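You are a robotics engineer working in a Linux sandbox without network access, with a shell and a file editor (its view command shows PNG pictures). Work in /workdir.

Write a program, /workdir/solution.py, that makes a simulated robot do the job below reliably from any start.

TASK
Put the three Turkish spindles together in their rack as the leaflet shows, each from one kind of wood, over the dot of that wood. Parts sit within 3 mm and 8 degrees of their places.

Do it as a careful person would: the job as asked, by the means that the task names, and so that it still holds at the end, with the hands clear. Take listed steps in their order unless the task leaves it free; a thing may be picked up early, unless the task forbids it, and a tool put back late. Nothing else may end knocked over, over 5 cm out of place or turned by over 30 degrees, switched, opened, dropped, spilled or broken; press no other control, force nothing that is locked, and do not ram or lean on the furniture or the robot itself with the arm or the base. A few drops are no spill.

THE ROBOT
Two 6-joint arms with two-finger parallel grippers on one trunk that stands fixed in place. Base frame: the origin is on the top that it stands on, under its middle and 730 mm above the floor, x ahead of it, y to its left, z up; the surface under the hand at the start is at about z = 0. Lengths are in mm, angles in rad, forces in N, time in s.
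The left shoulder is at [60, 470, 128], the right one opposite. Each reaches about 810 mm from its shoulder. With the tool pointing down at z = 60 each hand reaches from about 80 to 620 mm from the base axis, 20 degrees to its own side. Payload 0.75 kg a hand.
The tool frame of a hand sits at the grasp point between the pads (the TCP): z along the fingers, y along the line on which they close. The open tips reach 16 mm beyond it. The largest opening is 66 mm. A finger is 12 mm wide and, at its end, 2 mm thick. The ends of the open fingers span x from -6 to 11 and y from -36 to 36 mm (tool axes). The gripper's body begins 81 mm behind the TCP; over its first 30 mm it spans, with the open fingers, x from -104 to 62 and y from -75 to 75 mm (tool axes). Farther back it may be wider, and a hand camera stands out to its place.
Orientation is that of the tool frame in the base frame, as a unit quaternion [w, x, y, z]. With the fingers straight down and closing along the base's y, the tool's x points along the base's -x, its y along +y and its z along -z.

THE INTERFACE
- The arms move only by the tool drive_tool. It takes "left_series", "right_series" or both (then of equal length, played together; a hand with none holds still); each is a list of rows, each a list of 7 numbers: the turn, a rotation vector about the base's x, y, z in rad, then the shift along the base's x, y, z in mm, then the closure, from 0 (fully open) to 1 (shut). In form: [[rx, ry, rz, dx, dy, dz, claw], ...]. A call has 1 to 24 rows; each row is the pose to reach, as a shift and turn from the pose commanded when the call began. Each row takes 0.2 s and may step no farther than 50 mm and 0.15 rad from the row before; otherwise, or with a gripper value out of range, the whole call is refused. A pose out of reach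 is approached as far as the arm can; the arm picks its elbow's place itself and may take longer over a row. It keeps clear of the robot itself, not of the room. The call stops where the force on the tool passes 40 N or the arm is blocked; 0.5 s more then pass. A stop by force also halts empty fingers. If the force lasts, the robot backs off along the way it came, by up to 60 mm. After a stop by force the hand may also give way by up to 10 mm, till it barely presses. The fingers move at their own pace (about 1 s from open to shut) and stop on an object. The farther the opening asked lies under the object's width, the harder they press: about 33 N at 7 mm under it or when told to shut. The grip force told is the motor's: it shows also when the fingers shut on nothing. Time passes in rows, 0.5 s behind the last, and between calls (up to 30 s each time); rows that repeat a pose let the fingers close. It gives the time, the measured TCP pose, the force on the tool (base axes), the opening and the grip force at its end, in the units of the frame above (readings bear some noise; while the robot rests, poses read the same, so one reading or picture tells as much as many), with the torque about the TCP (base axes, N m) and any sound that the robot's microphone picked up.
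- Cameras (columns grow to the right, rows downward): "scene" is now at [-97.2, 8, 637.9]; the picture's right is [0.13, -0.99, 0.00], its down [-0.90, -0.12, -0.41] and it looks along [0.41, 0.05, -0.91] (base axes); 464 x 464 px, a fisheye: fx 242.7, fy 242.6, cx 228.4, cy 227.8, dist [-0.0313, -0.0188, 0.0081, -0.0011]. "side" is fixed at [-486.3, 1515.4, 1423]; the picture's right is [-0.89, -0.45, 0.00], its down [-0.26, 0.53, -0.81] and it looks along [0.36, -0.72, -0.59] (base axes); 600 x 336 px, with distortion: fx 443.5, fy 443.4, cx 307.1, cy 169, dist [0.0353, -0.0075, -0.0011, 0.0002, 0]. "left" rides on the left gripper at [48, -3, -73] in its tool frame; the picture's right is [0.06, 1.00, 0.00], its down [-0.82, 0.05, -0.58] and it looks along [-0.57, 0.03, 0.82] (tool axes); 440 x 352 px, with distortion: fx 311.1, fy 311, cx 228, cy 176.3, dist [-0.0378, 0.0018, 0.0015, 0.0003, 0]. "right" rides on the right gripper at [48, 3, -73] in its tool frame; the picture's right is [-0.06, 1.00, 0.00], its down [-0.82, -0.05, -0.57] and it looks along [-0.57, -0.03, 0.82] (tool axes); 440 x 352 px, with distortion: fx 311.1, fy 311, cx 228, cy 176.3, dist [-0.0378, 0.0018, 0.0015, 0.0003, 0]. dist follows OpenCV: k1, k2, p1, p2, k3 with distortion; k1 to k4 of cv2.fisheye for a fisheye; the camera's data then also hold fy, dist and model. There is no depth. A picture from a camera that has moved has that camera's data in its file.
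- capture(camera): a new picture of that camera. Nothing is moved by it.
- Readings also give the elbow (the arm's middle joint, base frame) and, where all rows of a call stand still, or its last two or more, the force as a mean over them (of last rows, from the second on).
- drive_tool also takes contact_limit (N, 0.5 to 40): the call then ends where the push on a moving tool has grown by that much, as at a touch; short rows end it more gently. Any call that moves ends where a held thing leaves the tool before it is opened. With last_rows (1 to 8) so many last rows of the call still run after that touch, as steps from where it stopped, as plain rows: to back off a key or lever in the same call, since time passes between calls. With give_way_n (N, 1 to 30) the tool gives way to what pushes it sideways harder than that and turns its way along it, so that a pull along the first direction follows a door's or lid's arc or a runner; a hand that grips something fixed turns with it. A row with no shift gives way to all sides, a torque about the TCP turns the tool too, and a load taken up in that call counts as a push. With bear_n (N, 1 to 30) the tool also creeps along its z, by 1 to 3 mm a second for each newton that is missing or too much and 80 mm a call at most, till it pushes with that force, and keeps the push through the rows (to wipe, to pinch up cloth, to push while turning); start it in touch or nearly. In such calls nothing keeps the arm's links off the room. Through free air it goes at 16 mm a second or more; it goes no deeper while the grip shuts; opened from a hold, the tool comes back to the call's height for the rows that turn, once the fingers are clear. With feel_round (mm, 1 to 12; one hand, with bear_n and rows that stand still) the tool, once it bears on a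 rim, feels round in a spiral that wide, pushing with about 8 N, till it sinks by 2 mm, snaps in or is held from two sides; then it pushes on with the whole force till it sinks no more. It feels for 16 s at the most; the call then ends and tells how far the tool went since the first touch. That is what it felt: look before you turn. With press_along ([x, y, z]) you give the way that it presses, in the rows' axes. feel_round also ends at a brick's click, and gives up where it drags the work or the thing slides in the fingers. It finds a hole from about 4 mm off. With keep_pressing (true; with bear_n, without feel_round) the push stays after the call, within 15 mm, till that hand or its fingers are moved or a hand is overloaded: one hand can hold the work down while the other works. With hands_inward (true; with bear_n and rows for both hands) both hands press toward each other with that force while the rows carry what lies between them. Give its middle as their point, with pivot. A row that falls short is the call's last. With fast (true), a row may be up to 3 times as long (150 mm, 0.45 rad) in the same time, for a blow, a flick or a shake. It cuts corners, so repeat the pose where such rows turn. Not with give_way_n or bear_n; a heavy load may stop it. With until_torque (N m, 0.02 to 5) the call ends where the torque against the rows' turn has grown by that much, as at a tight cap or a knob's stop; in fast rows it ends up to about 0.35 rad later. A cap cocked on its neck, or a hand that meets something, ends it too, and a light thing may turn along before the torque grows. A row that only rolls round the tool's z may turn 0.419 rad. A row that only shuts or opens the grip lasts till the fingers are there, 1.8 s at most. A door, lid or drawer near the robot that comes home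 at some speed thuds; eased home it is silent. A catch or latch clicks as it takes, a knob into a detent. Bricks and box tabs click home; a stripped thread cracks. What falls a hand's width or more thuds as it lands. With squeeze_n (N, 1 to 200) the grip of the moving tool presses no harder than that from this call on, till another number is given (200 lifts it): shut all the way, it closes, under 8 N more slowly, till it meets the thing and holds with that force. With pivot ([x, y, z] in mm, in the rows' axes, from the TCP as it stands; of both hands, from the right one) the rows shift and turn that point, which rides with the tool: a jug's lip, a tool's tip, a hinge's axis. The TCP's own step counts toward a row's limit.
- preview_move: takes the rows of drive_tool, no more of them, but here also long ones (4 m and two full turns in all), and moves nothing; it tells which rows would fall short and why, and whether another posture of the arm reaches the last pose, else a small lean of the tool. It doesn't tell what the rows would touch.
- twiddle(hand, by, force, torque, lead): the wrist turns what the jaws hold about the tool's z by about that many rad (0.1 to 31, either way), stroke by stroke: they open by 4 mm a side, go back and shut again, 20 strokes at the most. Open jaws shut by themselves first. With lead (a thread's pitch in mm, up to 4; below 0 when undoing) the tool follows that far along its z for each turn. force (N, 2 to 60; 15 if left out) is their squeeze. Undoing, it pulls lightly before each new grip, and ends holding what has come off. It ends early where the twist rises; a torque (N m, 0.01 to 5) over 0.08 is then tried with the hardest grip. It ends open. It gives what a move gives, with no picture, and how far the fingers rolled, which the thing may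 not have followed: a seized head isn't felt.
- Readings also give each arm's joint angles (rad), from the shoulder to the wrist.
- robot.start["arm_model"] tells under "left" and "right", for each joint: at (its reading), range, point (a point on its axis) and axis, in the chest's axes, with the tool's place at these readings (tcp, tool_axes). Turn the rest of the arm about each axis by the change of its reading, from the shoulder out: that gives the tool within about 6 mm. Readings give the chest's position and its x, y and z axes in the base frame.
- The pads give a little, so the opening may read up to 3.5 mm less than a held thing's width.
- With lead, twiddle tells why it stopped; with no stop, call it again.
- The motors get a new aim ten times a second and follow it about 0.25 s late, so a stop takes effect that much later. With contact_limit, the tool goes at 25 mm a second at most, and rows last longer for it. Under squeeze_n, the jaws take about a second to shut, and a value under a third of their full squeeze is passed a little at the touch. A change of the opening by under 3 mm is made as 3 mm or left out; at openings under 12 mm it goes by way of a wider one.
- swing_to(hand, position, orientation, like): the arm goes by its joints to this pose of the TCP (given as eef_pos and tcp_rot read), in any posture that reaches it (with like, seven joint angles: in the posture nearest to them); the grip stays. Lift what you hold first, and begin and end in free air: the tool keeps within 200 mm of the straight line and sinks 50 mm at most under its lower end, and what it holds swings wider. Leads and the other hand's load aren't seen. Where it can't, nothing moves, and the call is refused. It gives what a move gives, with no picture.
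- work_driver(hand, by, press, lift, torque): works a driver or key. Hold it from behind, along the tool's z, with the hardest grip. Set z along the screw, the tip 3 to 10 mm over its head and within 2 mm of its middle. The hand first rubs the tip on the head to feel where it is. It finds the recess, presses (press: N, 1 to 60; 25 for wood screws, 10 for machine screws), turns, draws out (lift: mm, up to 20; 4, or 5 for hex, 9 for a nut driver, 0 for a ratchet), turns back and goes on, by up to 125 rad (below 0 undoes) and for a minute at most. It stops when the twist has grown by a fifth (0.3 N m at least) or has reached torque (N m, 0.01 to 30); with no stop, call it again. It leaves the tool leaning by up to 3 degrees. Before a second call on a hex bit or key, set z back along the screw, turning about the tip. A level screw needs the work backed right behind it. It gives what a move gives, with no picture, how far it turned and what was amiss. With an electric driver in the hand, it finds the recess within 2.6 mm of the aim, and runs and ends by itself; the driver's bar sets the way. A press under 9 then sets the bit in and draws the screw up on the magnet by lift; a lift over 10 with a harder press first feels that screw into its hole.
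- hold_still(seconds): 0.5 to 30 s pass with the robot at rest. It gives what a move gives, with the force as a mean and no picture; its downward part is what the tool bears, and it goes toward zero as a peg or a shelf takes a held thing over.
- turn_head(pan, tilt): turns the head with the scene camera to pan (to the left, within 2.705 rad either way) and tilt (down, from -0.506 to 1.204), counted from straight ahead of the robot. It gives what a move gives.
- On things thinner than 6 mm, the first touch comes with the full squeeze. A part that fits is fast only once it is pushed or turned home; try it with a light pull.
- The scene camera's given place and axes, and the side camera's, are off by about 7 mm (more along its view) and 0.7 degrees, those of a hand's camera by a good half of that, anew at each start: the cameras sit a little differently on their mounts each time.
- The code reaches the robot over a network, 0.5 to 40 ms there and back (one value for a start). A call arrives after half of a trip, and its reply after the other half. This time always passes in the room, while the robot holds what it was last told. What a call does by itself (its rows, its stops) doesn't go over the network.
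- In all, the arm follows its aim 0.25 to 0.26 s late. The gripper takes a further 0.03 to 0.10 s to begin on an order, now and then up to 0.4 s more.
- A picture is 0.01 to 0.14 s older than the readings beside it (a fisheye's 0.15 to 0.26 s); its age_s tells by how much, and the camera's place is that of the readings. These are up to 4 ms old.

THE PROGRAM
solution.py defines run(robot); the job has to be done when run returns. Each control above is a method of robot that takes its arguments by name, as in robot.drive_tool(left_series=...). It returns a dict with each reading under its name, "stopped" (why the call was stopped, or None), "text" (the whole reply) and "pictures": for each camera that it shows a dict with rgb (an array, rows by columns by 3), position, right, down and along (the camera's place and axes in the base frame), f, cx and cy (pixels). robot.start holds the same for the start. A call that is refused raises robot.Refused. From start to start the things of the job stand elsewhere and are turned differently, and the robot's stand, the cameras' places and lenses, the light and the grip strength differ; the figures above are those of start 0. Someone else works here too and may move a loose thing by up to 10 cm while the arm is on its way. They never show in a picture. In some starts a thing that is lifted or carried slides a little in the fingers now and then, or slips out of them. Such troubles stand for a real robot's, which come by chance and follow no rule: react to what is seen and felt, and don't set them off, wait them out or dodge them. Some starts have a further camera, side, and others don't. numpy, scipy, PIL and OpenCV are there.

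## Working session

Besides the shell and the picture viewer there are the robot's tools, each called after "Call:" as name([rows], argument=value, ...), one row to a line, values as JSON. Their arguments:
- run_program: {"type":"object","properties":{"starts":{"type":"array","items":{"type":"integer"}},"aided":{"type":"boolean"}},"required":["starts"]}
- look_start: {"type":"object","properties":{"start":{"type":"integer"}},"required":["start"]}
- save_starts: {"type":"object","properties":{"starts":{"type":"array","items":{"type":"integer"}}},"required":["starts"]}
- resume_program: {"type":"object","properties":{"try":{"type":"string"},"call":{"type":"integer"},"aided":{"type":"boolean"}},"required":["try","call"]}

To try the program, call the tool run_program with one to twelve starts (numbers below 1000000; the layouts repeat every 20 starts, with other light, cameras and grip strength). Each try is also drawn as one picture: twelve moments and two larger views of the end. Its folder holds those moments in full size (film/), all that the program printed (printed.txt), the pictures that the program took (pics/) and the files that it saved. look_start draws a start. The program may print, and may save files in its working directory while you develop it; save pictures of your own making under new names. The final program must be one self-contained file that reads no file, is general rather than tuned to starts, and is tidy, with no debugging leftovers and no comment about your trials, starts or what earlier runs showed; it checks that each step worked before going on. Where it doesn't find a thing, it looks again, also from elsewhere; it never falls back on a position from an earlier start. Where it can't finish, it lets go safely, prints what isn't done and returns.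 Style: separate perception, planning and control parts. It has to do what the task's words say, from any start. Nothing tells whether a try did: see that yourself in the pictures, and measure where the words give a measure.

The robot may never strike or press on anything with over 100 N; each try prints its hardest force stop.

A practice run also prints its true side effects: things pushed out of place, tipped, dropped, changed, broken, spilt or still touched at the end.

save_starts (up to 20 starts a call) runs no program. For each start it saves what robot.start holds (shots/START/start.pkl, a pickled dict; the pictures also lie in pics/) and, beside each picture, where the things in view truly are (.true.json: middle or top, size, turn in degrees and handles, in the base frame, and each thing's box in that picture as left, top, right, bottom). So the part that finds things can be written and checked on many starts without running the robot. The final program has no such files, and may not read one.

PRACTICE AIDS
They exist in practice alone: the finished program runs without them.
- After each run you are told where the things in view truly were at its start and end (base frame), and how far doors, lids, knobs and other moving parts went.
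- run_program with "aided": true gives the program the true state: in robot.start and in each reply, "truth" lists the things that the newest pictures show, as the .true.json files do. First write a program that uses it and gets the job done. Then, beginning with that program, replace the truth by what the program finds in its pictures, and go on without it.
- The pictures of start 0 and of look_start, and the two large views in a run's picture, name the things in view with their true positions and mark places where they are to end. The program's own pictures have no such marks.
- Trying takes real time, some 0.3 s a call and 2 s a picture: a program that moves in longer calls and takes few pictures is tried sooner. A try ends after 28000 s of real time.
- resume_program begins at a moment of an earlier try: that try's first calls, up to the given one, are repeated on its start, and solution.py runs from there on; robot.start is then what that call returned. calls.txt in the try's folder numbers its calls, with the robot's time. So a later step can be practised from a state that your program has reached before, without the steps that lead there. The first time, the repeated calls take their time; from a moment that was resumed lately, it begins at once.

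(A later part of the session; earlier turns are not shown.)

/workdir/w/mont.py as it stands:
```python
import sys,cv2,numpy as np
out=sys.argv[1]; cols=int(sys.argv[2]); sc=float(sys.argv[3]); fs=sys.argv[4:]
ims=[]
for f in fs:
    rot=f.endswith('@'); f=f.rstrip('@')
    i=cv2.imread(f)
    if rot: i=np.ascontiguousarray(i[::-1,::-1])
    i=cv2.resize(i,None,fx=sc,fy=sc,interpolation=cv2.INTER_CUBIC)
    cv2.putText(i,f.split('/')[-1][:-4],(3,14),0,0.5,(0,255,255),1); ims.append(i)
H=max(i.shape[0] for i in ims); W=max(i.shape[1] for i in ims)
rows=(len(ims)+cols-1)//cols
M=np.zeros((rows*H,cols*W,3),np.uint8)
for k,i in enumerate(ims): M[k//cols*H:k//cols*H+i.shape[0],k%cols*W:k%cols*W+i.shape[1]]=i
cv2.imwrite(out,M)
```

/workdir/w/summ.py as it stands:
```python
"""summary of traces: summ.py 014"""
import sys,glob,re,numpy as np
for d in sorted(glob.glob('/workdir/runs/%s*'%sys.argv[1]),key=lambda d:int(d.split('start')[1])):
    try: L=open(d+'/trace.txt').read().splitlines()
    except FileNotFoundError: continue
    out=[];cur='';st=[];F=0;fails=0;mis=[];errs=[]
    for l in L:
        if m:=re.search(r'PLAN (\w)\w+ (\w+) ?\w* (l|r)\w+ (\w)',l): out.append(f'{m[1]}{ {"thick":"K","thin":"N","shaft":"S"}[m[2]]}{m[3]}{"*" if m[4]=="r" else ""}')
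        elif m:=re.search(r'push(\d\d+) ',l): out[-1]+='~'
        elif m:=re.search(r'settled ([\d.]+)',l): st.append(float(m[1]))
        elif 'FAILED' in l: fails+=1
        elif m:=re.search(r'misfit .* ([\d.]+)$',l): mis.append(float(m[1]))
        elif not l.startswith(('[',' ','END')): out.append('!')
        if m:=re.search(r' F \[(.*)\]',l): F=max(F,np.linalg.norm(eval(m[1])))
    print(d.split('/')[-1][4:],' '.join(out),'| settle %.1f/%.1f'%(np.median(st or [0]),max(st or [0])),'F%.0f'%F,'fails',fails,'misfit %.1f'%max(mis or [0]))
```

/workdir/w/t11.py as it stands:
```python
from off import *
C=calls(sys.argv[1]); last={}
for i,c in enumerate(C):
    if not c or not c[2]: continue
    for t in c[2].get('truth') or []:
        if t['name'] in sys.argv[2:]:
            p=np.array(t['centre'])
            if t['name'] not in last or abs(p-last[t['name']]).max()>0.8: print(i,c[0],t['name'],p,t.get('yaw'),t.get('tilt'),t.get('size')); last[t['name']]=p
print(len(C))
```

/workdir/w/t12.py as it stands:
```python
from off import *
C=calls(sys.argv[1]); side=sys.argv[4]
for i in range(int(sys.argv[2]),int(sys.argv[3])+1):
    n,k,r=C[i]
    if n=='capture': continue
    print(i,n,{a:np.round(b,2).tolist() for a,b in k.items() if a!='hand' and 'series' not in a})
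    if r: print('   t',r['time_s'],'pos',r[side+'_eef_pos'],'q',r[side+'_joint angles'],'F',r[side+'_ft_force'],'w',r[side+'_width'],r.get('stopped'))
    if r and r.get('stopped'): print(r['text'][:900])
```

Call:
run_program(starts=[142,143,144,145,146,147,148,149,150,151,152,153], aided=true)

```text
start 142: the program ran to its end; ended at 1310 s after 910 calls; force stops 0; side effects: none; picture: runs/019_start142/film.png
truly, at the start (base frame, mm): walnut thick arm middle [485.0, 65.0, 19.0], turned 78.0 degrees; walnut thin arm middle [275.0, -360.0, 19.0], turned -90.0 degrees; walnut shaft middle [406.0, -314.0, 72.0], turned -90.0 degrees; padauk thick arm middle [284.0, 328.0, 19.0], turned -65.0 degrees; padauk thin arm middle [275.0, -260.0, 19.0], turned -90.0 degrees; padauk shaft middle [404.0, -374.0, 72.0], turned -90.0 degrees; maple thick arm middle [200.0, 173.0, 19.0], turned -107.0 degrees; maple thin arm middle [275.0, -310.0, 19.0], turned -90.0 degrees; maple shaft middle [406.0, -254.0, 72.0], turned -90.0 degrees; spindle rack middle [315.0, -30.0, 68.0], turned -90.0 degrees; spindle rack kit board middle [335.0, -30.0, 27.0], turned -90.0 degrees; spindle rack leaflet middle [621.0, -30.0, 213.0], turned -90.0 degrees
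truly, at the end (base frame, mm): walnut thick arm middle [315.0, 82.0, 125.0], turned -90.0 degrees; walnut thin arm middle [315.0, 82.0, 125.0], turned -90.0 degrees; walnut shaft middle [315.0, 81.0, 106.0], turned -104.0 degrees; padauk thick arm middle [315.0, -30.0, 125.0], turned -90.0 degrees; padauk thin arm middle [315.0, -29.0, 125.0], turned -90.0 degrees; padauk shaft middle [315.0, -29.0, 106.0], turned -43.0 degrees; maple thick arm middle [315.0, -142.0, 125.0], turned 90.0 degrees; maple thin arm middle [316.0, -141.0, 125.0], turned -91.0 degrees; maple shaft middle [316.0, -141.0, 106.0], turned -31.0 degrees
Note: forced drop.
Note: the walnut shaft slipped from the fingers.
Note: forced drop.
Note: forced drop.
Note: the maple thin arm slipped from the fingers.
Note: forced drop.
Note: the maple shaft slipped from the fingers.
Note: the maple shaft has been moved.
Note: the maple shaft has been moved.
Note: the maple shaft has been moved.
Note: the maple shaft may not be where it seems to be.
Note: the maple shaft is not where it was.
END 910 t=1310 cpu 170 wall 1735 {'swing_to': 333, 'turn_head': 1, 'capture': 106, 'drive_tool': 854}

start 143: the program ran to its end; ended at 1915 s after 1191 calls; force stops 0; side effects: none; picture: runs/019_start143/film.png
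truly, at the start (base frame, mm): walnut thick arm middle [292.0, 307.0, 19.0], turned -73.0 degrees; walnut thin arm middle [275.0, -410.0, 19.0], turned -90.0 degrees; walnut shaft middle [406.0, -364.0, 72.0], turned -90.0 degrees; padauk thick arm middle [396.0, 251.0, 19.0], turned 78.0 degrees; padauk thin arm middle [275.0, -310.0, 19.0], turned -90.0 degrees; padauk shaft middle [404.0, -424.0, 72.0], turned -90.0 degrees; maple thick arm middle [197.0, 245.0, 19.0], turned -50.0 degrees; maple thin arm middle [275.0, -360.0, 19.0], turned -90.0 degrees; maple shaft middle [406.0, -304.0, 72.0], turned -90.0 degrees; spindle rack middle [315.0, -80.0, 68.0], turned -90.0 degrees; spindle rack kit board middle [335.0, -80.0, 27.0], turned -90.0 degrees; spindle rack leaflet middle [621.0, -80.0, 213.0], turned -90.0 degrees
truly, at the end (base frame, mm): walnut thick arm middle [315.0, 32.0, 125.0], turned -90.0 degrees; walnut thin arm middle [315.0, 32.0, 125.0], turned 90.0 degrees; walnut shaft middle [315.0, 32.0, 106.0], turned -58.0 degrees; padauk thick arm middle [315.0, -80.0, 125.0], turned 90.0 degrees; padauk thin arm middle [315.0, -80.0, 125.0], turned -91.0 degrees; padauk shaft middle [315.0, -81.0, 106.0], turned -138.0 degrees; maple thick arm middle [315.0, -192.0, 125.0], turned -90.0 degrees; maple thin arm middle [315.0, -192.0, 125.0], turned -90.0 degrees; maple shaft middle [315.0, -193.0, 106.0], turned -158.0 degrees; spindle rack middle [315.0, -80.0, 68.0], turned -90.0 degrees
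Note: forced drop.
Note: the walnut shaft slipped from the fingers.
Note: forced drop.
Note: the padauk thin arm slipped from the fingers.
Note: forced drop.
Note: the padauk shaft slipped from the fingers.
Note: the maple thin arm is not where it was.
Note: the maple thick arm is not where it was.
Note: a part is not to be seen.
Note: forced drop.
END 1191 t=1915 cpu 487 wall 2516 {'swing_to': 720, 'turn_head': 1, 'capture': 162, 'drive_tool': 755}

start 144: the program ran to its end; ended at 2708 s after 1716 calls; force stops 0; side effects: none; picture: runs/019_start144/film.png
truly, at the start (base frame, mm): walnut thick arm middle [152.0, 172.0, 11.0], turned 93.0 degrees; walnut thin arm middle [275.0, -310.0, 19.0], turned -90.0 degrees; walnut shaft middle [406.0, -264.0, 72.0], turned -90.0 degrees; padauk thick arm middle [466.0, 157.0, 19.0], turned -131.0 degrees; padauk thin arm middle [275.0, -210.0, 19.0], turned -90.0 degrees; padauk shaft middle [404.0, -324.0, 72.0], turned -90.0 degrees; maple thick arm middle [489.0, 299.0, 19.0], turned 121.0 degrees; maple thin arm middle [275.0, -260.0, 19.0], turned -90.0 degrees; maple shaft middle [406.0, -204.0, 72.0], turned -90.0 degrees; spindle rack middle [315.0, 20.0, 68.0], turned -90.0 degrees; spindle rack kit board middle [335.0, 20.0, 27.0], turned -90.0 degrees; spindle rack leaflet middle [621.0, 20.0, 213.0], turned -90.0 degrees
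truly, at the end (base frame, mm): walnut thick arm middle [315.0, 132.0, 125.0], turned -90.0 degrees; walnut thin arm middle [315.0, 131.0, 125.0], turned -91.0 degrees; walnut shaft middle [314.0, 131.0, 106.0], turned -139.0 degrees; padauk thick arm middle [315.0, 20.0, 125.0], turned 90.0 degrees; padauk thin arm middle [315.0, 20.0, 125.0], turned -91.0 degrees; padauk shaft middle [315.0, 20.0, 106.0], turned -50.0 degrees; maple thick arm middle [315.0, -92.0, 125.0], turned -90.0 degrees; maple thin arm middle [316.0, -92.0, 125.0], turned -90.0 degrees; maple shaft middle [609.0, -44.0, 6.0], turned 126.0 degrees
e: the maple shaft has been moved.
Note: the maple shaft is not where it was.
Note: no hand can take the maple shaft where it lies.
Note: the maple shaft may not be where it seems to be.
Note: the maple shaft has been moved.
Note: the maple shaft has been moved.
Note: the grip on the maple shaft failed.
Note: the maple shaft may not be where it seems to be.
Note: the maple shaft is not where it was.
Note: a part is not to be seen.
Note: the maple shaft has been moved.
Note: the maple shaft is not where it was.
Note: a part is not to be seen.
Not done: the maple spindle, from its shaft on.
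END 1716 t=2708 cpu 750 wall 3263 {'swing_to': 1190, 'turn_head': 1, 'capture': 213, 'drive_tool': 750}

start 145: the program ran to its end; ended at 1130 s after 807 calls; force stops 0; side effects: none; picture: runs/019_start145/film.png
truly, at the start (base frame, mm): walnut thick arm middle [438.0, 268.0, 19.0], turned 90.0 degrees; walnut thin arm middle [275.0, -360.0, 19.0], turned -90.0 degrees; walnut shaft middle [406.0, -314.0, 72.0], turned -90.0 degrees; padauk thick arm middle [445.0, 25.0, 19.0], turned 2.0 degrees; padauk thin arm middle [275.0, -260.0, 19.0], turned -90.0 degrees; padauk shaft middle [404.0, -374.0, 72.0], turned -90.0 degrees; maple thick arm middle [259.0, 297.0, 19.0], turned 48.0 degrees; maple thin arm middle [275.0, -310.0, 19.0], turned -90.0 degrees; maple shaft middle [406.0, -254.0, 72.0], turned -90.0 degrees; spindle rack middle [315.0, -30.0, 68.0], turned -90.0 degrees; spindle rack kit board middle [335.0, -30.0, 27.0], turned -90.0 degrees; spindle rack leaflet middle [621.0, -30.0, 213.0], turned -90.0 degrees
truly, at the end (base frame, mm): walnut thick arm middle [315.0, 82.0, 125.0], turned 90.0 degrees; walnut thin arm middle [315.0, 82.0, 125.0], turned -90.0 degrees; walnut shaft middle [316.0, 82.0, 106.0], turned -132.0 degrees; padauk thick arm middle [315.0, -30.0, 125.0], turned -90.0 degrees; padauk thin arm middle [315.0, -30.0, 125.0], turned -90.0 degrees; padauk shaft middle [315.0, -30.0, 106.0], turned -46.0 degrees; maple thick arm middle [315.0, -142.0, 125.0], turned 90.0 degrees; maple thin arm middle [315.0, -142.0, 125.0], turned -90.0 degrees; maple shaft middle [316.0, -142.0, 106.0], turned -148.0 degrees
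Note: forced drop.
Note: the walnut thick arm slipped from the fingers.
Note: forced drop.
Note: the walnut thin arm slipped from the fingers.
Note: forced drop.
Note: the padauk thin arm slipped from the fingers.
Note: the padauk thin arm has slid in the fingers.
Note: forced drop.
Note: the padauk shaft slipped from the fingers.
Note: forced drop.
END 807 t=1130 cpu 142 wall 1538 {'swing_to': 266, 'turn_head': 1, 'capture': 104, 'drive_tool': 769}

start 146: the program ran to its end; ended at 2763 s after 1687 calls; force stops 0; side effects: none; picture: runs/019_start146/film.png
truly, at the start (base frame, mm): walnut thick arm middle [173.0, 132.0, 19.0], turned 98.0 degrees; walnut thin arm middle [275.0, -310.0, 19.0], turned -90.0 degrees; walnut shaft middle [406.0, -264.0, 72.0], turned -90.0 degrees; padauk thick arm middle [433.0, 210.0, 19.0], turned 35.0 degrees; padauk thin arm middle [275.0, -210.0, 19.0], turned -90.0 degrees; padauk shaft middle [404.0, -324.0, 72.0], turned -90.0 degrees; maple thick arm middle [286.0, 364.0, 19.0], turned 156.0 degrees; maple thin arm middle [275.0, -260.0, 19.0], turned -90.0 degrees; maple shaft middle [406.0, -204.0, 72.0], turned -90.0 degrees; spindle rack middle [315.0, 20.0, 68.0], turned -90.0 degrees; spindle rack kit board middle [335.0, 20.0, 27.0], turned -90.0 degrees; spindle rack leaflet middle [621.0, 20.0, 213.0], turned -90.0 degrees
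truly, at the end (base frame, mm): walnut thick arm middle [315.0, 132.0, 125.0], turned 90.0 degrees; walnut thin arm middle [315.0, 132.0, 125.0], turned -91.0 degrees; walnut shaft middle [314.0, 131.0, 106.0], turned -117.0 degrees; padauk thick arm middle [315.0, 20.0, 125.0], turned -90.0 degrees; padauk thin arm middle [315.0, 20.0, 125.0], turned 90.0 degrees; padauk shaft middle [315.0, 20.0, 106.0], turned -86.0 degrees; maple thick arm middle [315.0, -93.0, 125.0], turned 90.0 degrees; maple thin arm middle [315.0, -93.0, 125.0], turned -90.0 degrees; maple shaft middle [644.0, -175.0, 6.0], turned 97.0 degrees
Note: the maple shaft is not where it was.
Note: a part is not to be seen.
Note: the maple shaft is not where it was.
Note: the maple shaft has been moved.
Note: the maple shaft has been moved.
Note: the grip on the maple shaft failed.
Note: the maple shaft may not be where it seems to be.
Note: the maple shaft is not where it was.
Note: a part is not to be seen.
Note: the maple shaft is not where it was.
Note: a part is not to be seen.
Note: a part is not to be seen.
Note: the maple shaft is not where it was.
Note: a part is not to be seen.
Not done: the maple spindle, from its shaft on.
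END 1687 t=2763 cpu 853 wall 3426 {'swing_to': 1306, 'turn_head': 1, 'capture': 220, 'drive_tool': 658}

start 147: the program ran to its end; ended at 1463 s after 933 calls; force stops 0; side effects: none; picture: runs/019_start147/film.png
truly, at the start (base frame, mm): walnut thick arm middle [187.0, 312.0, 19.0], turned 123.0 degrees; walnut thin arm middle [275.0, -310.0, 19.0], turned -90.0 degrees; walnut shaft middle [406.0, -264.0, 72.0], turned -90.0 degrees; padauk thick arm middle [530.0, 358.0, 11.0], turned 91.0 degrees; padauk thin arm middle [275.0, -210.0, 19.0], turned -90.0 degrees; padauk shaft middle [404.0, -324.0, 72.0], turned -90.0 degrees; maple thick arm middle [183.0, 179.0, 19.0], turned -53.0 degrees; maple thin arm middle [275.0, -260.0, 19.0], turned -90.0 degrees; maple shaft middle [406.0, -204.0, 72.0], turned -90.0 degrees; spindle rack middle [315.0, 20.0, 68.0], turned -90.0 degrees; spindle rack kit board middle [335.0, 20.0, 27.0], turned -90.0 degrees; spindle rack leaflet middle [621.0, 20.0, 213.0], turned -90.0 degrees
truly, at the end (base frame, mm): walnut thick arm middle [315.0, 132.0, 125.0], turned 90.0 degrees; walnut thin arm middle [315.0, 132.0, 125.0], turned -91.0 degrees; walnut shaft middle [315.0, 132.0, 106.0], turned -106.0 degrees; padauk thick arm middle [315.0, 20.0, 125.0], turned 90.0 degrees; padauk thin arm middle [315.0, 20.0, 125.0], turned -90.0 degrees; padauk shaft middle [315.0, 20.0, 106.0], turned -40.0 degrees; maple thick arm middle [315.0, -92.0, 125.0], turned -90.0 degrees; maple thin arm middle [315.0, -92.0, 125.0], turned -90.0 degrees; maple shaft middle [316.0, -93.0, 106.0], turned 130.0 degrees
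Note: forced drop.
Note: forced drop.
Note: the walnut shaft slipped from the fingers.
Note: forced drop.
Note: the padauk thin arm slipped from the fingers.
END 933 t=1463 cpu 330 wall 2013 {'swing_to': 475, 'turn_head': 1, 'capture': 129, 'drive_tool': 709}

start 148: the program ran to its end; ended at 1326 s after 894 calls; force stops 0; side effects: none; picture: runs/019_start148/film.png
truly, at the start (base frame, mm): walnut thick arm middle [430.0, 91.0, 19.0], turned -109.0 degrees; walnut thin arm middle [275.0, -310.0, 19.0], turned -90.0 degrees; walnut shaft middle [406.0, -264.0, 72.0], turned -90.0 degrees; padauk thick arm middle [465.0, 272.0, 19.0], turned 166.0 degrees; padauk thin arm middle [275.0, -210.0, 19.0], turned -90.0 degrees; padauk shaft middle [404.0, -324.0, 72.0], turned -90.0 degrees; maple thick arm middle [192.0, 318.0, 19.0], turned -21.0 degrees; maple thin arm middle [275.0, -260.0, 19.0], turned -90.0 degrees; maple shaft middle [406.0, -204.0, 72.0], turned -90.0 degrees; spindle rack middle [315.0, 20.0, 68.0], turned -90.0 degrees; spindle rack kit board middle [335.0, 20.0, 27.0], turned -90.0 degrees; spindle rack leaflet middle [621.0, 20.0, 213.0], turned -90.0 degrees
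truly, at the end (base frame, mm): walnut thick arm middle [315.0, 132.0, 125.0], turned 90.0 degrees; walnut thin arm middle [315.0, 132.0, 125.0], turned -90.0 degrees; walnut shaft middle [315.0, 132.0, 106.0], turned -154.0 degrees; padauk thick arm middle [315.0, 20.0, 125.0], turned 90.0 degrees; padauk thin arm middle [315.0, 20.0, 125.0], turned -90.0 degrees; padauk shaft middle [315.0, 19.0, 106.0], turned -42.0 degrees; maple thick arm middle [315.0, -91.0, 125.0], turned -90.0 degrees; maple thin arm middle [315.0, -91.0, 125.0], turned -90.0 degrees; maple shaft middle [315.0, -91.0, 106.0], turned 41.0 degrees
Note: forced drop.
Note: the walnut thick arm slipped from the fingers.
Note: the maple thin arm does not go in.
Note: forced drop.
Note: the maple shaft slipped from the fingers.
END 894 t=1326 cpu 185 wall 1792 {'swing_to': 330, 'turn_head': 1, 'capture': 110, 'drive_tool': 878}

start 149: the program ran to its end; ended at 4092 s after 2047 calls; force stops 0; side effects: none; picture: runs/019_start149/film.png
truly, at the start (base frame, mm): walnut thick arm middle [496.0, 16.0, 19.0], turned -80.0 degrees; walnut thin arm middle [275.0, -410.0, 19.0], turned -90.0 degrees; walnut shaft middle [406.0, -364.0, 72.0], turned -90.0 degrees; padauk thick arm middle [293.0, 260.0, 19.0], turned 86.0 degrees; padauk thin arm middle [275.0, -310.0, 19.0], turned -90.0 degrees; padauk shaft middle [404.0, -424.0, 72.0], turned -90.0 degrees; maple thick arm middle [515.0, 231.0, 17.0], turned 142.0 degrees; maple thin arm middle [275.0, -360.0, 19.0], turned -90.0 degrees; maple shaft middle [406.0, -304.0, 72.0], turned -90.0 degrees; spindle rack middle [315.0, -80.0, 68.0], turned -90.0 degrees; spindle rack kit board middle [335.0, -80.0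, 27.0], turned -90.0 degrees; spindle rack leaflet middle [621.0, -80.0, 213.0], turned -90.0 degrees
truly, at the end (base frame, mm): walnut thick arm middle [512.0, 21.0, 14.0], turned -88.0 degrees; walnut thin arm middle [275.0, -410.0, 19.0], turned -90.0 degrees; walnut shaft middle [406.0, -364.0, 72.0], turned -90.0 degrees; padauk thick arm middle [316.0, -80.0, 125.0], turned 90.0 degrees; padauk thin arm middle [315.0, -80.0, 125.0], turned -89.0 degrees; padauk shaft middle [316.0, -79.0, 106.0], turned -79.0 degrees; maple thick arm middle [315.0, -192.0, 125.0], turned 90.0 degrees; maple thin arm middle [315.0, -193.0, 125.0], turned -90.0 degrees; maple shaft middle [315.0, -193.0, 106.0], turned -154.0 degrees; spindle rack middle [315.0, -80.0, 68.0], turned -90.0 degrees
lipped from the fingers.
Note: the maple thin arm is not where it was.
Note: the maple thick arm is not where it was.
Note: a part is not to be seen.
Note: a part is not to be seen.
Note: the maple shaft is not where it was.
Note: a part is not to be seen.
Note: a part is not to be seen.
Note: the maple thin arm is not where it was.
Note: a part is not to be seen.
Note: a part is not to be seen.
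Note: the maple thin arm has been moved.
Note: forced drop.
Note: the maple thin arm slipped from the fingers.
Note: a part is not to be seen.
Not done: the walnut spindle, from its thick arm on.
END 2047 t=4092 cpu 1909 wall 6153 {'swing_to': 2881, 'turn_head': 1, 'capture': 293, 'drive_tool': 562}

start 150: the program ran to its end; ended at 1102 s after 789 calls; force stops 0; side effects: none; picture: runs/019_start150/film.png
truly, at the start (base frame, mm): walnut thick arm middle [232.0, 301.0, 19.0], turned 108.0 degrees; walnut thin arm middle [275.0, -310.0, 19.0], turned -90.0 degrees; walnut shaft middle [406.0, -264.0, 72.0], turned -90.0 degrees; padauk thick arm middle [181.0, 101.0, 19.0], turned 163.0 degrees; padauk thin arm middle [275.0, -210.0, 19.0], turned -90.0 degrees; padauk shaft middle [404.0, -324.0, 72.0], turned -90.0 degrees; maple thick arm middle [447.0, 176.0, 19.0], turned -176.0 degrees; maple thin arm middle [275.0, -260.0, 19.0], turned -90.0 degrees; maple shaft middle [406.0, -204.0, 72.0], turned -90.0 degrees; spindle rack middle [315.0, 20.0, 68.0], turned -90.0 degrees; spindle rack kit board middle [335.0, 20.0, 27.0], turned -90.0 degrees; spindle rack leaflet middle [621.0, 20.0, 213.0], turned -90.0 degrees
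truly, at the end (base frame, mm): walnut thick arm middle [315.0, 132.0, 125.0], turned 90.0 degrees; walnut thin arm middle [315.0, 132.0, 125.0], turned -92.0 degrees; walnut shaft middle [315.0, 132.0, 106.0], turned -139.0 degrees; padauk thick arm middle [315.0, 20.0, 125.0], turned 90.0 degrees; padauk thin arm middle [315.0, 20.0, 125.0], turned -90.0 degrees; padauk shaft middle [316.0, 20.0, 106.0], turned -54.0 degrees; maple thick arm middle [315.0, -92.0, 125.0], turned 90.0 degrees; maple thin arm middle [315.0, -91.0, 125.0], turned -90.0 degrees; maple shaft middle [315.0, -91.0, 106.0], turned -81.0 degrees
Note: the walnut thin arm has slid in the fingers.
Note: forced drop.
Note: the padauk thin arm slipped from the fingers.
END 789 t=1102 cpu 148 wall 1473 {'swing_to': 305, 'turn_head': 1, 'capture': 92, 'drive_tool': 665}

start 151: the program ran to its end; ended at 2137 s after 1527 calls; force stops 0; side effects: none; picture: runs/019_start151/film.png
truly, at the start (base frame, mm): walnut thick arm middle [471.0, 154.0, 19.0], turned -176.0 degrees; walnut thin arm middle [275.0, -310.0, 19.0], turned -90.0 degrees; walnut shaft middle [406.0, -264.0, 72.0], turned -90.0 degrees; padauk thick arm middle [259.0, 381.0, 19.0], turned 71.0 degrees; padauk thin arm middle [275.0, -210.0, 19.0], turned -90.0 degrees; padauk shaft middle [404.0, -324.0, 72.0], turned -90.0 degrees; maple thick arm middle [486.0, 369.0, 19.0], turned -33.0 degrees; maple thin arm middle [275.0, -260.0, 19.0], turned -90.0 degrees; maple shaft middle [406.0, -204.0, 72.0], turned -90.0 degrees; spindle rack middle [315.0, 20.0, 68.0], turned -90.0 degrees; spindle rack kit board middle [335.0, 20.0, 27.0], turned -90.0 degrees; spindle rack leaflet middle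 [621.0, 20.0, 213.0], turned -90.0 degrees
truly, at the end (base frame, mm): walnut thick arm middle [315.0, 132.0, 125.0], turned 90.0 degrees; walnut thin arm middle [228.0, -32.0, 13.0], turned 178.0 degrees; walnut shaft middle [406.0, -264.0, 72.0], turned -90.0 degrees; padauk thick arm middle [315.0, 20.0, 125.0], turned 90.0 degrees; padauk thin arm middle [315.0, 20.0, 125.0], turned -89.0 degrees; padauk shaft middle [315.0, 20.0, 106.0], turned -21.0 degrees; maple thick arm middle [315.0, -92.0, 125.0], turned -90.0 degrees; maple thin arm middle [316.0, -92.0, 125.0], turned -90.0 degrees; maple shaft middle [316.0, -92.0, 106.0], turned 125.0 degrees
n arm where it lies.
Note: no hand can take the walnut thin arm where it lies.
Note: the walnut thin arm may not be where it seems to be.
Note: no hand can take the walnut thin arm where it lies.
Note: no hand can take the walnut thin arm where it lies.
Note: no hand can take the walnut thin arm where it lies.
Note: the walnut thin arm may not be where it seems to be.
Note: no hand can take the walnut thin arm where it lies.
Note: no hand can take the walnut thin arm where it lies.
Note: no hand can take the walnut thin arm where it lies.
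Not done: the walnut spindle, from its thin arm on.
END 1527 t=2137 cpu 354 wall 2524 {'swing_to': 892, 'turn_head': 1, 'capture': 155, 'drive_tool': 747}

start 152: the program ran to its end; ended at 1325 s after 904 calls; force stops 0; side effects: none; picture: runs/019_start152/film.png
truly, at the start (base frame, mm): walnut thick arm middle [212.0, 9.0, 19.0], turned -64.0 degrees; walnut thin arm middle [275.0, -310.0, 19.0], turned -90.0 degrees; walnut shaft middle [406.0, -264.0, 72.0], turned -90.0 degrees; padauk thick arm middle [182.0, 342.0, 19.0], turned 67.0 degrees; padauk thin arm middle [275.0, -210.0, 19.0], turned -90.0 degrees; padauk shaft middle [404.0, -324.0, 72.0], turned -90.0 degrees; maple thick arm middle [327.0, 296.0, 19.0], turned 147.0 degrees; maple thin arm middle [275.0, -260.0, 19.0], turned -90.0 degrees; maple shaft middle [406.0, -204.0, 72.0], turned -90.0 degrees; spindle rack middle [315.0, 20.0, 68.0], turned -90.0 degrees; spindle rack kit board middle [335.0, 20.0, 27.0], turned -90.0 degrees; spindle rack leaflet middle [621.0, 20.0, 213.0], turned -90.0 degrees
truly, at the end (base frame, mm): walnut thick arm middle [315.0, 132.0, 125.0], turned -90.0 degrees; walnut thin arm middle [315.0, 132.0, 125.0], turned -90.0 degrees; walnut shaft middle [315.0, 133.0, 106.0], turned -137.0 degrees; padauk thick arm middle [314.0, 19.0, 125.0], turned -90.0 degrees; padauk thin arm middle [314.0, 19.0, 125.0], turned -89.0 degrees; padauk shaft middle [314.0, 19.0, 106.0], turned -4.0 degrees; maple thick arm middle [315.0, -92.0, 125.0], turned 90.0 degrees; maple thin arm middle [315.0, -92.0, 125.0], turned -90.0 degrees; maple shaft middle [315.0, -93.0, 106.0], turned 145.0 degrees
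Note: forced drop.
Note: forced drop.
Note: the padauk shaft slipped from the fingers.
Note: forced drop.
Note: the maple thin arm slipped from the fingers.
Note: forced drop.
Note: the maple shaft slipped from the fingers.
END 904 t=1324 cpu 188 wall 1739 {'swing_to': 363, 'turn_head': 1, 'capture': 111, 'drive_tool': 806}

start 153: the program ran to its end; ended at 1318 s after 906 calls; force stops 0; side effects: none; picture: runs/019_start153/film.png
truly, at the start (base frame, mm): walnut thick arm middle [396.0, -18.0, 19.0], turned -91.0 degrees; walnut thin arm middle [275.0, -410.0, 19.0], turned -90.0 degrees; walnut shaft middle [406.0, -364.0, 72.0], turned -90.0 degrees; padauk thick arm middle [378.0, 282.0, 19.0], turned 175.0 degrees; padauk thin arm middle [275.0, -310.0, 19.0], turned -90.0 degrees; padauk shaft middle [404.0, -424.0, 72.0], turned -90.0 degrees; maple thick arm middle [209.0, 289.0, 19.0], turned -90.0 degrees; maple thin arm middle [275.0, -360.0, 19.0], turned -90.0 degrees; maple shaft middle [406.0, -304.0, 72.0], turned -90.0 degrees; spindle rack middle [315.0, -80.0, 68.0], turned -90.0 degrees; spindle rack kit board middle [335.0, -80.0, 27.0], turned -90.0 degrees; spindle rack leaflet middle [621.0, -80.0, 213.0], turned -90.0 degrees
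truly, at the end (base frame, mm): walnut thick arm middle [315.0, 32.0, 125.0], turned -90.0 degrees; walnut thin arm middle [314.0, 32.0, 125.0], turned -92.0 degrees; walnut shaft middle [315.0, 33.0, 106.0], turned -73.0 degrees; padauk thick arm middle [315.0, -80.0, 125.0], turned 90.0 degrees; padauk thin arm middle [315.0, -80.0, 125.0], turned -90.0 degrees; padauk shaft middle [316.0, -80.0, 106.0], turned -90.0 degrees; maple thick arm middle [316.0, -192.0, 125.0], turned -90.0 degrees; maple thin arm middle [316.0, -192.0, 125.0], turned -90.0 degrees; maple shaft middle [316.0, -192.0, 106.0], turned -157.0 degrees; spindle rack middle [315.0, -80.0, 68.0], turned -90.0 degrees
Note: forced drop.
Note: the walnut thick arm slipped from the fingers.
Note: the walnut thin arm has slid in the fingers.
Note: forced drop.
Note: the walnut thin arm slipped from the fingers.
Note: the right arm was stopped: stopped in row 6 (right hand): the held thing left the tool; the commanded pose is now the measured one.
Note: the maple thick arm slipped from the fingers.
END 906 t=1318 cpu 146 wall 1656 {'swing_to': 301, 'turn_head': 1, 'capture': 98, 'drive_tool': 883}
```

```bash
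cd /workdir/w; python summ.py 019 2>/dev/null | cut -c1-200 | head -30; grep -v "obs rack" ../runs/019_start149/trace.txt | head -70 | cut -c1-140; python t11.py 019_start149 'walnut thick arm' | uniq -f4 | head
```

```text
start142 wKl* wKl wNr* wNl wSr ! ! wSr pKl pNr~~~~ pSr mKl* ! mKr~ mNr ! ! mNr mSr ! ! mSr ! mSr ! mSr ! ! ! mSr~~~~ | settle 0.8/3.2 F29 fails 17 misfit 1.2
start143 wKl wNr* wNl~ wSr ! ! wSr pKl* pKr pNr ! ! pNr pSr ! ! ! ! ! mKl* ! mKr mNr mSr pSr pSl~~ | settle 0.7/2.0 F23 fails 15 misfit 0.9
start144 wKl* ! ! wKl* wKl wNr* wNl wSr pKl pNr ! ! pNr~~~ pSr mKl* mKr mNr mSr ! ! ! mSr ! mSr ! mSr ! ! mSl ! mSl ! mSl ! ! mSl ! mSl ! ! ! ! mSr ! mSr ! mSr ! ! ! ! mSr ! ! ! ! | settle 0.8/2.2 F28
start145 wKl ! ! wKl~ wNr* ! ! wNl~~ wSr pKl~ pNr ! ! pNr ! pSr ! ! pSr mKl* ! mKr mNr mSr~ | settle 0.7/2.3 F26 fails 2 misfit 0.9
start146 wKl wNr* wNl wSr~~~ pKl ! ! pKl pNr ! ! pNr pSr ! ! pSr mKl* mKr mNr mSr ! ! ! ! ! ! ! mSr ! mSr ! mSr ! ! ! ! ! ! ! ! ! ! | settle 0.7/2.1 F25 fails 249 misfit 0.7
start147 wKl wNr* ! wNl wSr ! ! wSr pKl* pKl pNr ! ! pNl pSr mKl* mKr~ mNr mSr~~ | settle 0.8/3.1 F23 fails 14 misfit 1.2
start148 wKl ! ! wKl* wKl~ wNr* wNl wSr~~ pKl~ pNr pSr mKl* mKr mNr~~~ !~ mSr ! ! mSr~~~ | settle 0.8/3.0 F31 fails 7 misfit 1.5
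start149 wKl* ! ! ! ! ! pKl pNr pSr mKl* ! ! ! ! ! ! mKr ! ! ! ! ! !~~~ mNr ! mNr ! ! ! mNr mSr~~~~~~ ! | settle 0.8/2.6 F19 fails 36 misfit 1.0
start150 wKl wNr* wNl ! wSr pKl pNr ! ! pNl* pNl~ pSr mKl* mKr mNr mSr | settle 0.7/1.8 F25 fails 1 misfit 1.1
start151 wKl ! ! wKl* wKl wNr* ! ! ! ! ! ! ! ! ! ! ! ! ! ! ! ! ! ! ! ! ! ! ! ! ! ! ! pKl pNr ! ! pNl pSr ! pNl pSr mKl* mKr mNr mSr ! ! mSr~~~~~~ ! ! ! ! ! ! ! ! ! ! ! ! ! ! ! ! ! ! ! ! ! ! ! ! ! ! ! 
start152 wKl~~ wNr* ! wNl wSr pKl pNr pSr ! ! pSr pSr mKl* mKr mNr ! ! mNr mSr ! ! mSr | settle 0.8/4.2 F28 fails 5 misfit 0.9
start153 wKl* ! ! wKl* wKl wNr ! ! ! wNl wSr~ pKl* pKr~ pNr pSr mKl* mKl* mKr ! ! mKr mNr mSr~~~~ | settle 0.8/4.5 F24 fails 4 misfit 1.0
[4] located rack [315. -75.   9.] up [ 0. -0.  1.] sup 0.65 n 270 err [ 0.3  5.3 -0.5] tilt 0/0
[4] located board [334. -73.   0.] up [0. 0. 1.] sup 0.84 n 133 
[4] located stand [531. -72.  -0.] up [-0. -0.  1.] sup 0.69 n 159 
[6]    grip 46 46.0
[9]    grip 26 26.0
[12]    grip 66.0 66.0
[23]    grip 46 46.0
[26]    grip 26 26.0
[29]    grip 66.0 66.0
[39] SEARCH t=42 cpu=6
[44] located padauk thick arm [289. 265.  18.] up [ 0. -0.  1.] sup 0.84 n 86 err [-4.2  5.4 -0.6] tilt 0/0
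[50] located walnut thick arm [497.  19.  13.] up [-0.01 -0.09  1.  ] sup 0.78 n 64 err [ 1.2  3.4 -6. ] tilt 5/0
[61] located block [ 406. -361.    9.] up [ 0. -0.  1.] sup 0.84 n 60 
[61]   obs walnut shaft sup 0.84 n 15 step 0.8 err [1.5 4.5 0. ] tilt 1/1
[61] located block [ 406. -300.    9.] up [0. 0. 1.] sup 0.82 n 42 
[61]   obs maple shaft FAILED n 14
[61]   obs maple shaft sup 0.72 n 15 step 0.9 err [-4.  -0.1 12.3] tilt 7/1
[61] located maple thin arm [ 276. -356.   16.] up [0. 0. 1.] sup 0.74 n 81 err [ 1.2  4.2 -2.7] tilt 0/0
[61] located padauk thin arm [ 275. -305.   17.] up [0. 0. 1.] sup 0.68 n 73 err [ 0.3  4.6 -2.3] tilt 0/0
[63] located block [ 408. -420.    9.] up [-0. -0.  1.] sup 0.81 n 47 
[63]   obs padauk shaft sup 0.85 n 23 step 0.8 err [2.8 4.2 0.1] tilt 1/1
[65] located walnut thin arm [ 275. -405.   16.] up [-0. -0.  1.] sup 0.70 n 71 err [-0.3  5.1 -2.9] tilt 0/0
[72] located maple thick arm [513. 235.  13.] up [0.11 0.09 0.99] sup 0.80 n 70 err [-1.7  3.8 -3.9] tilt 8/9
[72] INSPECT maple thick arm t=124 cpu=57
[74]   obs maple thick arm sup 0.86 n 95 step 1.3 err [-1.6  6.8 -0.7] tilt 9/9
[76]   obs maple thick arm sup 0.83 n 147 step 2.8 err [-1.8  7.4 -0.8] tilt 10/9
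[76] INSPECT walnut thick arm t=130 cpu=59
[79]   obs walnut thick arm sup 0.78 n 114 step 3.5 err [-0.8  7.4 -1.7] tilt 2/0
[82]   obs walnut thick arm sup 0.78 n 119 step 2.3 err [-0.5  6.8 -2.4] tilt 1/0
[82] PICK walnut thick arm t=139 cpu=61
[82] PLAN walnut thick arm left relay cost 2.32 [ 0.89  0.71  1.23 -0.31  0.67 -0.38]
[84]    grip 36.0 36.1
[88]    settled 0.97
[89]   obs walnut thick arm sup 0.82 n 125 step 2.8 err [-0.3  6.4 -2.4] tilt 0/0
[92]    settled 0.91
[93]   obs walnut thick arm sup 0.80 n 147 step 0.8 err [-0.3  6.4 -2.3] tilt 0/0
[98]    settled 1.09
[99]   obs walnut thick arm sup 0.79 n 171 step 1.8 err [-0.4  6.5 -2.1] tilt 0/0
[104]    settled 2.56
[106]    grip 0 7.6
[108]    grip 36.0 36.3
Note: the grip on the walnut thick arm failed.
[109]    push4 miss [-1.1 -0.8  2.2] [-4. -3.  2.] F [-0.9, 0.3, -8.9]
[109] INSPECT walnut thick arm t=184 cpu=63
[113]    grip 66.0 66.0
[114]   obs walnut thick arm FAILED n 119
[117]   obs walnut thick arm FAILED n 116
Note: the walnut thick arm is not where it was.
[117] SEARCH t=193 cpu=64
[238] located walnut shaft [532.  -0.   5.] up [ 1.   -0.    0.06] sup 0.64 n 39 err [126.4 364.  -66.7] tilt 3/1
[238] INSPECT walnut shaft t=419 cpu=159
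[241]   obs walnut shaft FAILED n 68
[243]   obs walnut shaft FAILED n 67
Note: the walnut shaft is not where it was.
[246] located maple thick arm [514. 238.  13.] up [0.1  0.09 0.99] sup 0.81 n 87 err [-1.5  7.4 -3.8] tilt 8/9
[246] located padauk thick arm [289. 266.  18.] up [-0.  0.  1.] sup 0.75 n 75 err [-3.5  5.5 -1.4] tilt 0/0
[246] INSPECT padauk thick arm t=437 cpu=169
[248]   obs padauk thick arm sup 0.83 n 146 step 0.5 err [-3.8  5.6 -1.4] tilt 0/0
[250]   obs padauk thick arm sup 0.81 n 148 step 1.5 err [-3.1  5.5 -0.4] tilt 0/0
[250] INSPECT maple thick arm t=452 cpu=171
[252]   obs maple thick arm sup 0.80 n 138 step 1.6 err [-2.   7.7 -1.7] tilt 10/9
[254]   obs maple thick arm sup 0.78 n 153 step 2.9 err [-2.   8.2 -1.6] tilt 10/9
[257] located block [ 406. -300.    9.] up [ 0. -0.  1.] sup 0.82 n 54 
[257]   obs maple shaft sup 0.80 n 17 step 0.7 err [ 1.  4. -0.] tilt 1/1
[257] INSPECT maple shaft t=461 cpu=181
[260]   obs maple shaft sup 0.77 n 39 step 1.2 err [1.3 3.6 0.2] tilt 1/1
[262]   obs maple shaft sup 0.83 n 39 step 1.7 err [1.5 3.6 0.3] tilt 1/1
[274] located block [ 408. -359.    9.] up [0. 0. 1.] sup 0.83 n 41 
[274]   obs walnut shaft FAILED n 12
[274]   obs walnut shaft FAILED n 17
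1 swing_to walnut thick arm [496.  16.  19.] -80.0 0 [96.0, 22.0, 20.0]
106 drive_tool walnut thick arm [500.  18.  20.] -75.0 30 [96.0, 22.0, 20.0]
107 drive_tool walnut thick arm [501.  18.  20.] -76.0 33 [96.0, 22.0, 20.0]
108 drive_tool walnut thick arm [512.  21.  14.] -87.0 33 [96.0, 22.0, 20.0]
2048
```

```bash
cd /workdir/w; python t12.py 019_start149 97 110 left | cut -c1-170; R=../runs/019_start149; ls $R/pics | head -60 | tr '\n' ' '; python mont.py a.png 3 0.75 $R/o0089.jpg $R/o0093.jpg $R/o0099.jpg $R/o0114.jpg $R/o0117.jpg $R/o0082.jpg
```

```text
97 drive_tool {}
   t 164.1 pos [485.7, 8.1, 39.5] q [0.881, 0.724, 0.0, 1.208, -0.284, 0.677, -0.408] F [0.9, -0.9, -1.0] w 36.1 None
98 drive_tool {}
   t 165.8 pos [486.0, 8.0, 38.1] q [0.883, 0.726, 0.0, 1.211, -0.29, 0.668, -0.403] F [13.0, -17.7, 1.5] w 35.9 None
100 drive_tool {}
   t 168.1 pos [484.0, 8.0, 38.1] q [0.885, 0.726, 0.0, 1.21, -0.286, 0.679, -0.403] F [3.7, -6.0, -1.0] w 36.1 None
101 drive_tool {}
   t 169.8 pos [485.1, 8.9, 38.1] q [0.883, 0.726, 0.0, 1.208, -0.286, 0.682, -0.398] F [-7.3, 10.9, -3.6] w 36.1 None
102 drive_tool {}
   t 171.5 pos [485.4, 8.2, 38.8] q [0.883, 0.726, 0.0, 1.206, -0.286, 0.684, -0.398] F [0.3, -1.8, -2.1] w 36.1 None
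103 drive_tool {}
   t 173.2 pos [484.7, 8.0, 40.8] q [0.885, 0.723, 0.0, 1.208, -0.286, 0.682, -0.401] F [-6.5, 9.7, -2.6] w 36.1 None
104 drive_tool {}
   t 174.9 pos [485.7, 6.6, 41.4] q [0.885, 0.728, 0.0, 1.196, -0.284, 0.689, -0.403] F [2.9, -3.8, 1.2] w 36.1 None
105 drive_tool {}
   t 175.7 pos [485.8, 6.6, 41.5] q [0.885, 0.728, 0.0, 1.196, -0.284, 0.688, -0.401] F [1.2, -2.2, -1.1] w 36.1 None
106 drive_tool {}
   t 177.4 pos [488.2, 6.9, 46.8] q [0.881, 0.721, 0.0, 1.196, -0.29, 0.686, -0.405] F [0.1, 1.0, -0.7] w 7.6 None
107 drive_tool {}
   t 178.3 pos [489.2, 7.4, 47.5] q [0.881, 0.719, 0.0, 1.194, -0.295, 0.684, -0.408] F [5.9, -6.4, -0.8] w 7.4 None
108 drive_tool {}
   t 180.0 pos [489.3, 7.5, 47.7] q [0.881, 0.719, 0.0, 1.194, -0.297, 0.684, -0.407] F [3.4, -3.3, -0.5] w 36.3 None
109 drive_tool {}
   t 183.8 pos [467.4, 6.8, 147.5] q [0.918, 0.585, 0.0, 1.091, -0.265, 0.934, -0.443] F [-0.9, 0.3, -8.9] w 36.3 None
110 swing_to {'position': [422.06, 14.47, 260.43], 'orientation': [0.31, 0.33, 0.89, -0.06], 'like': [0.99, 0.41, 0.0, 1.02, -0.3, 1.14, 0.33]}
   t 185.1 pos [424.4, 11.9, 228.2] q [0.99, 0.463, 0.0, 1.026, -0.295, 1.141, 0.33] F [-0.1, 0.5, -8.8] w 36.3 None
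000_left.json 000_left.png 000_right.json 000_right.png 000_scene.json 000_scene.png 000_side.json 000_side.png 004_scene.json 004_scene.png 008_left.json 008_left.png 011_left.json 011_left.png 015_left.json 015_left.png 017_left.json 017_left.png 019_left.json 019_left.png 022_left.json 022_left.png 024_left.json 024_left.png 027_right.json 027_right.png 031_right.json 031_right.png 034_right.json 034_right.png 038_right.json 038_right.png 040_right.json 040_right.png 043_right.json 043_right.png 045_right.json 045_right.png 051_left.json 051_left.png 054_left.json 054_left.png 057_left.json 057_left.png 060_left.json 060_left.png 064_right.json 064_right.png 067_right.json 067_right.png 069_right.json 069_right.png 072_right.json 072_right.png 075_right.json 075_right.png 078_right.json 078_right.png 081_right.json 081_right.png 
```

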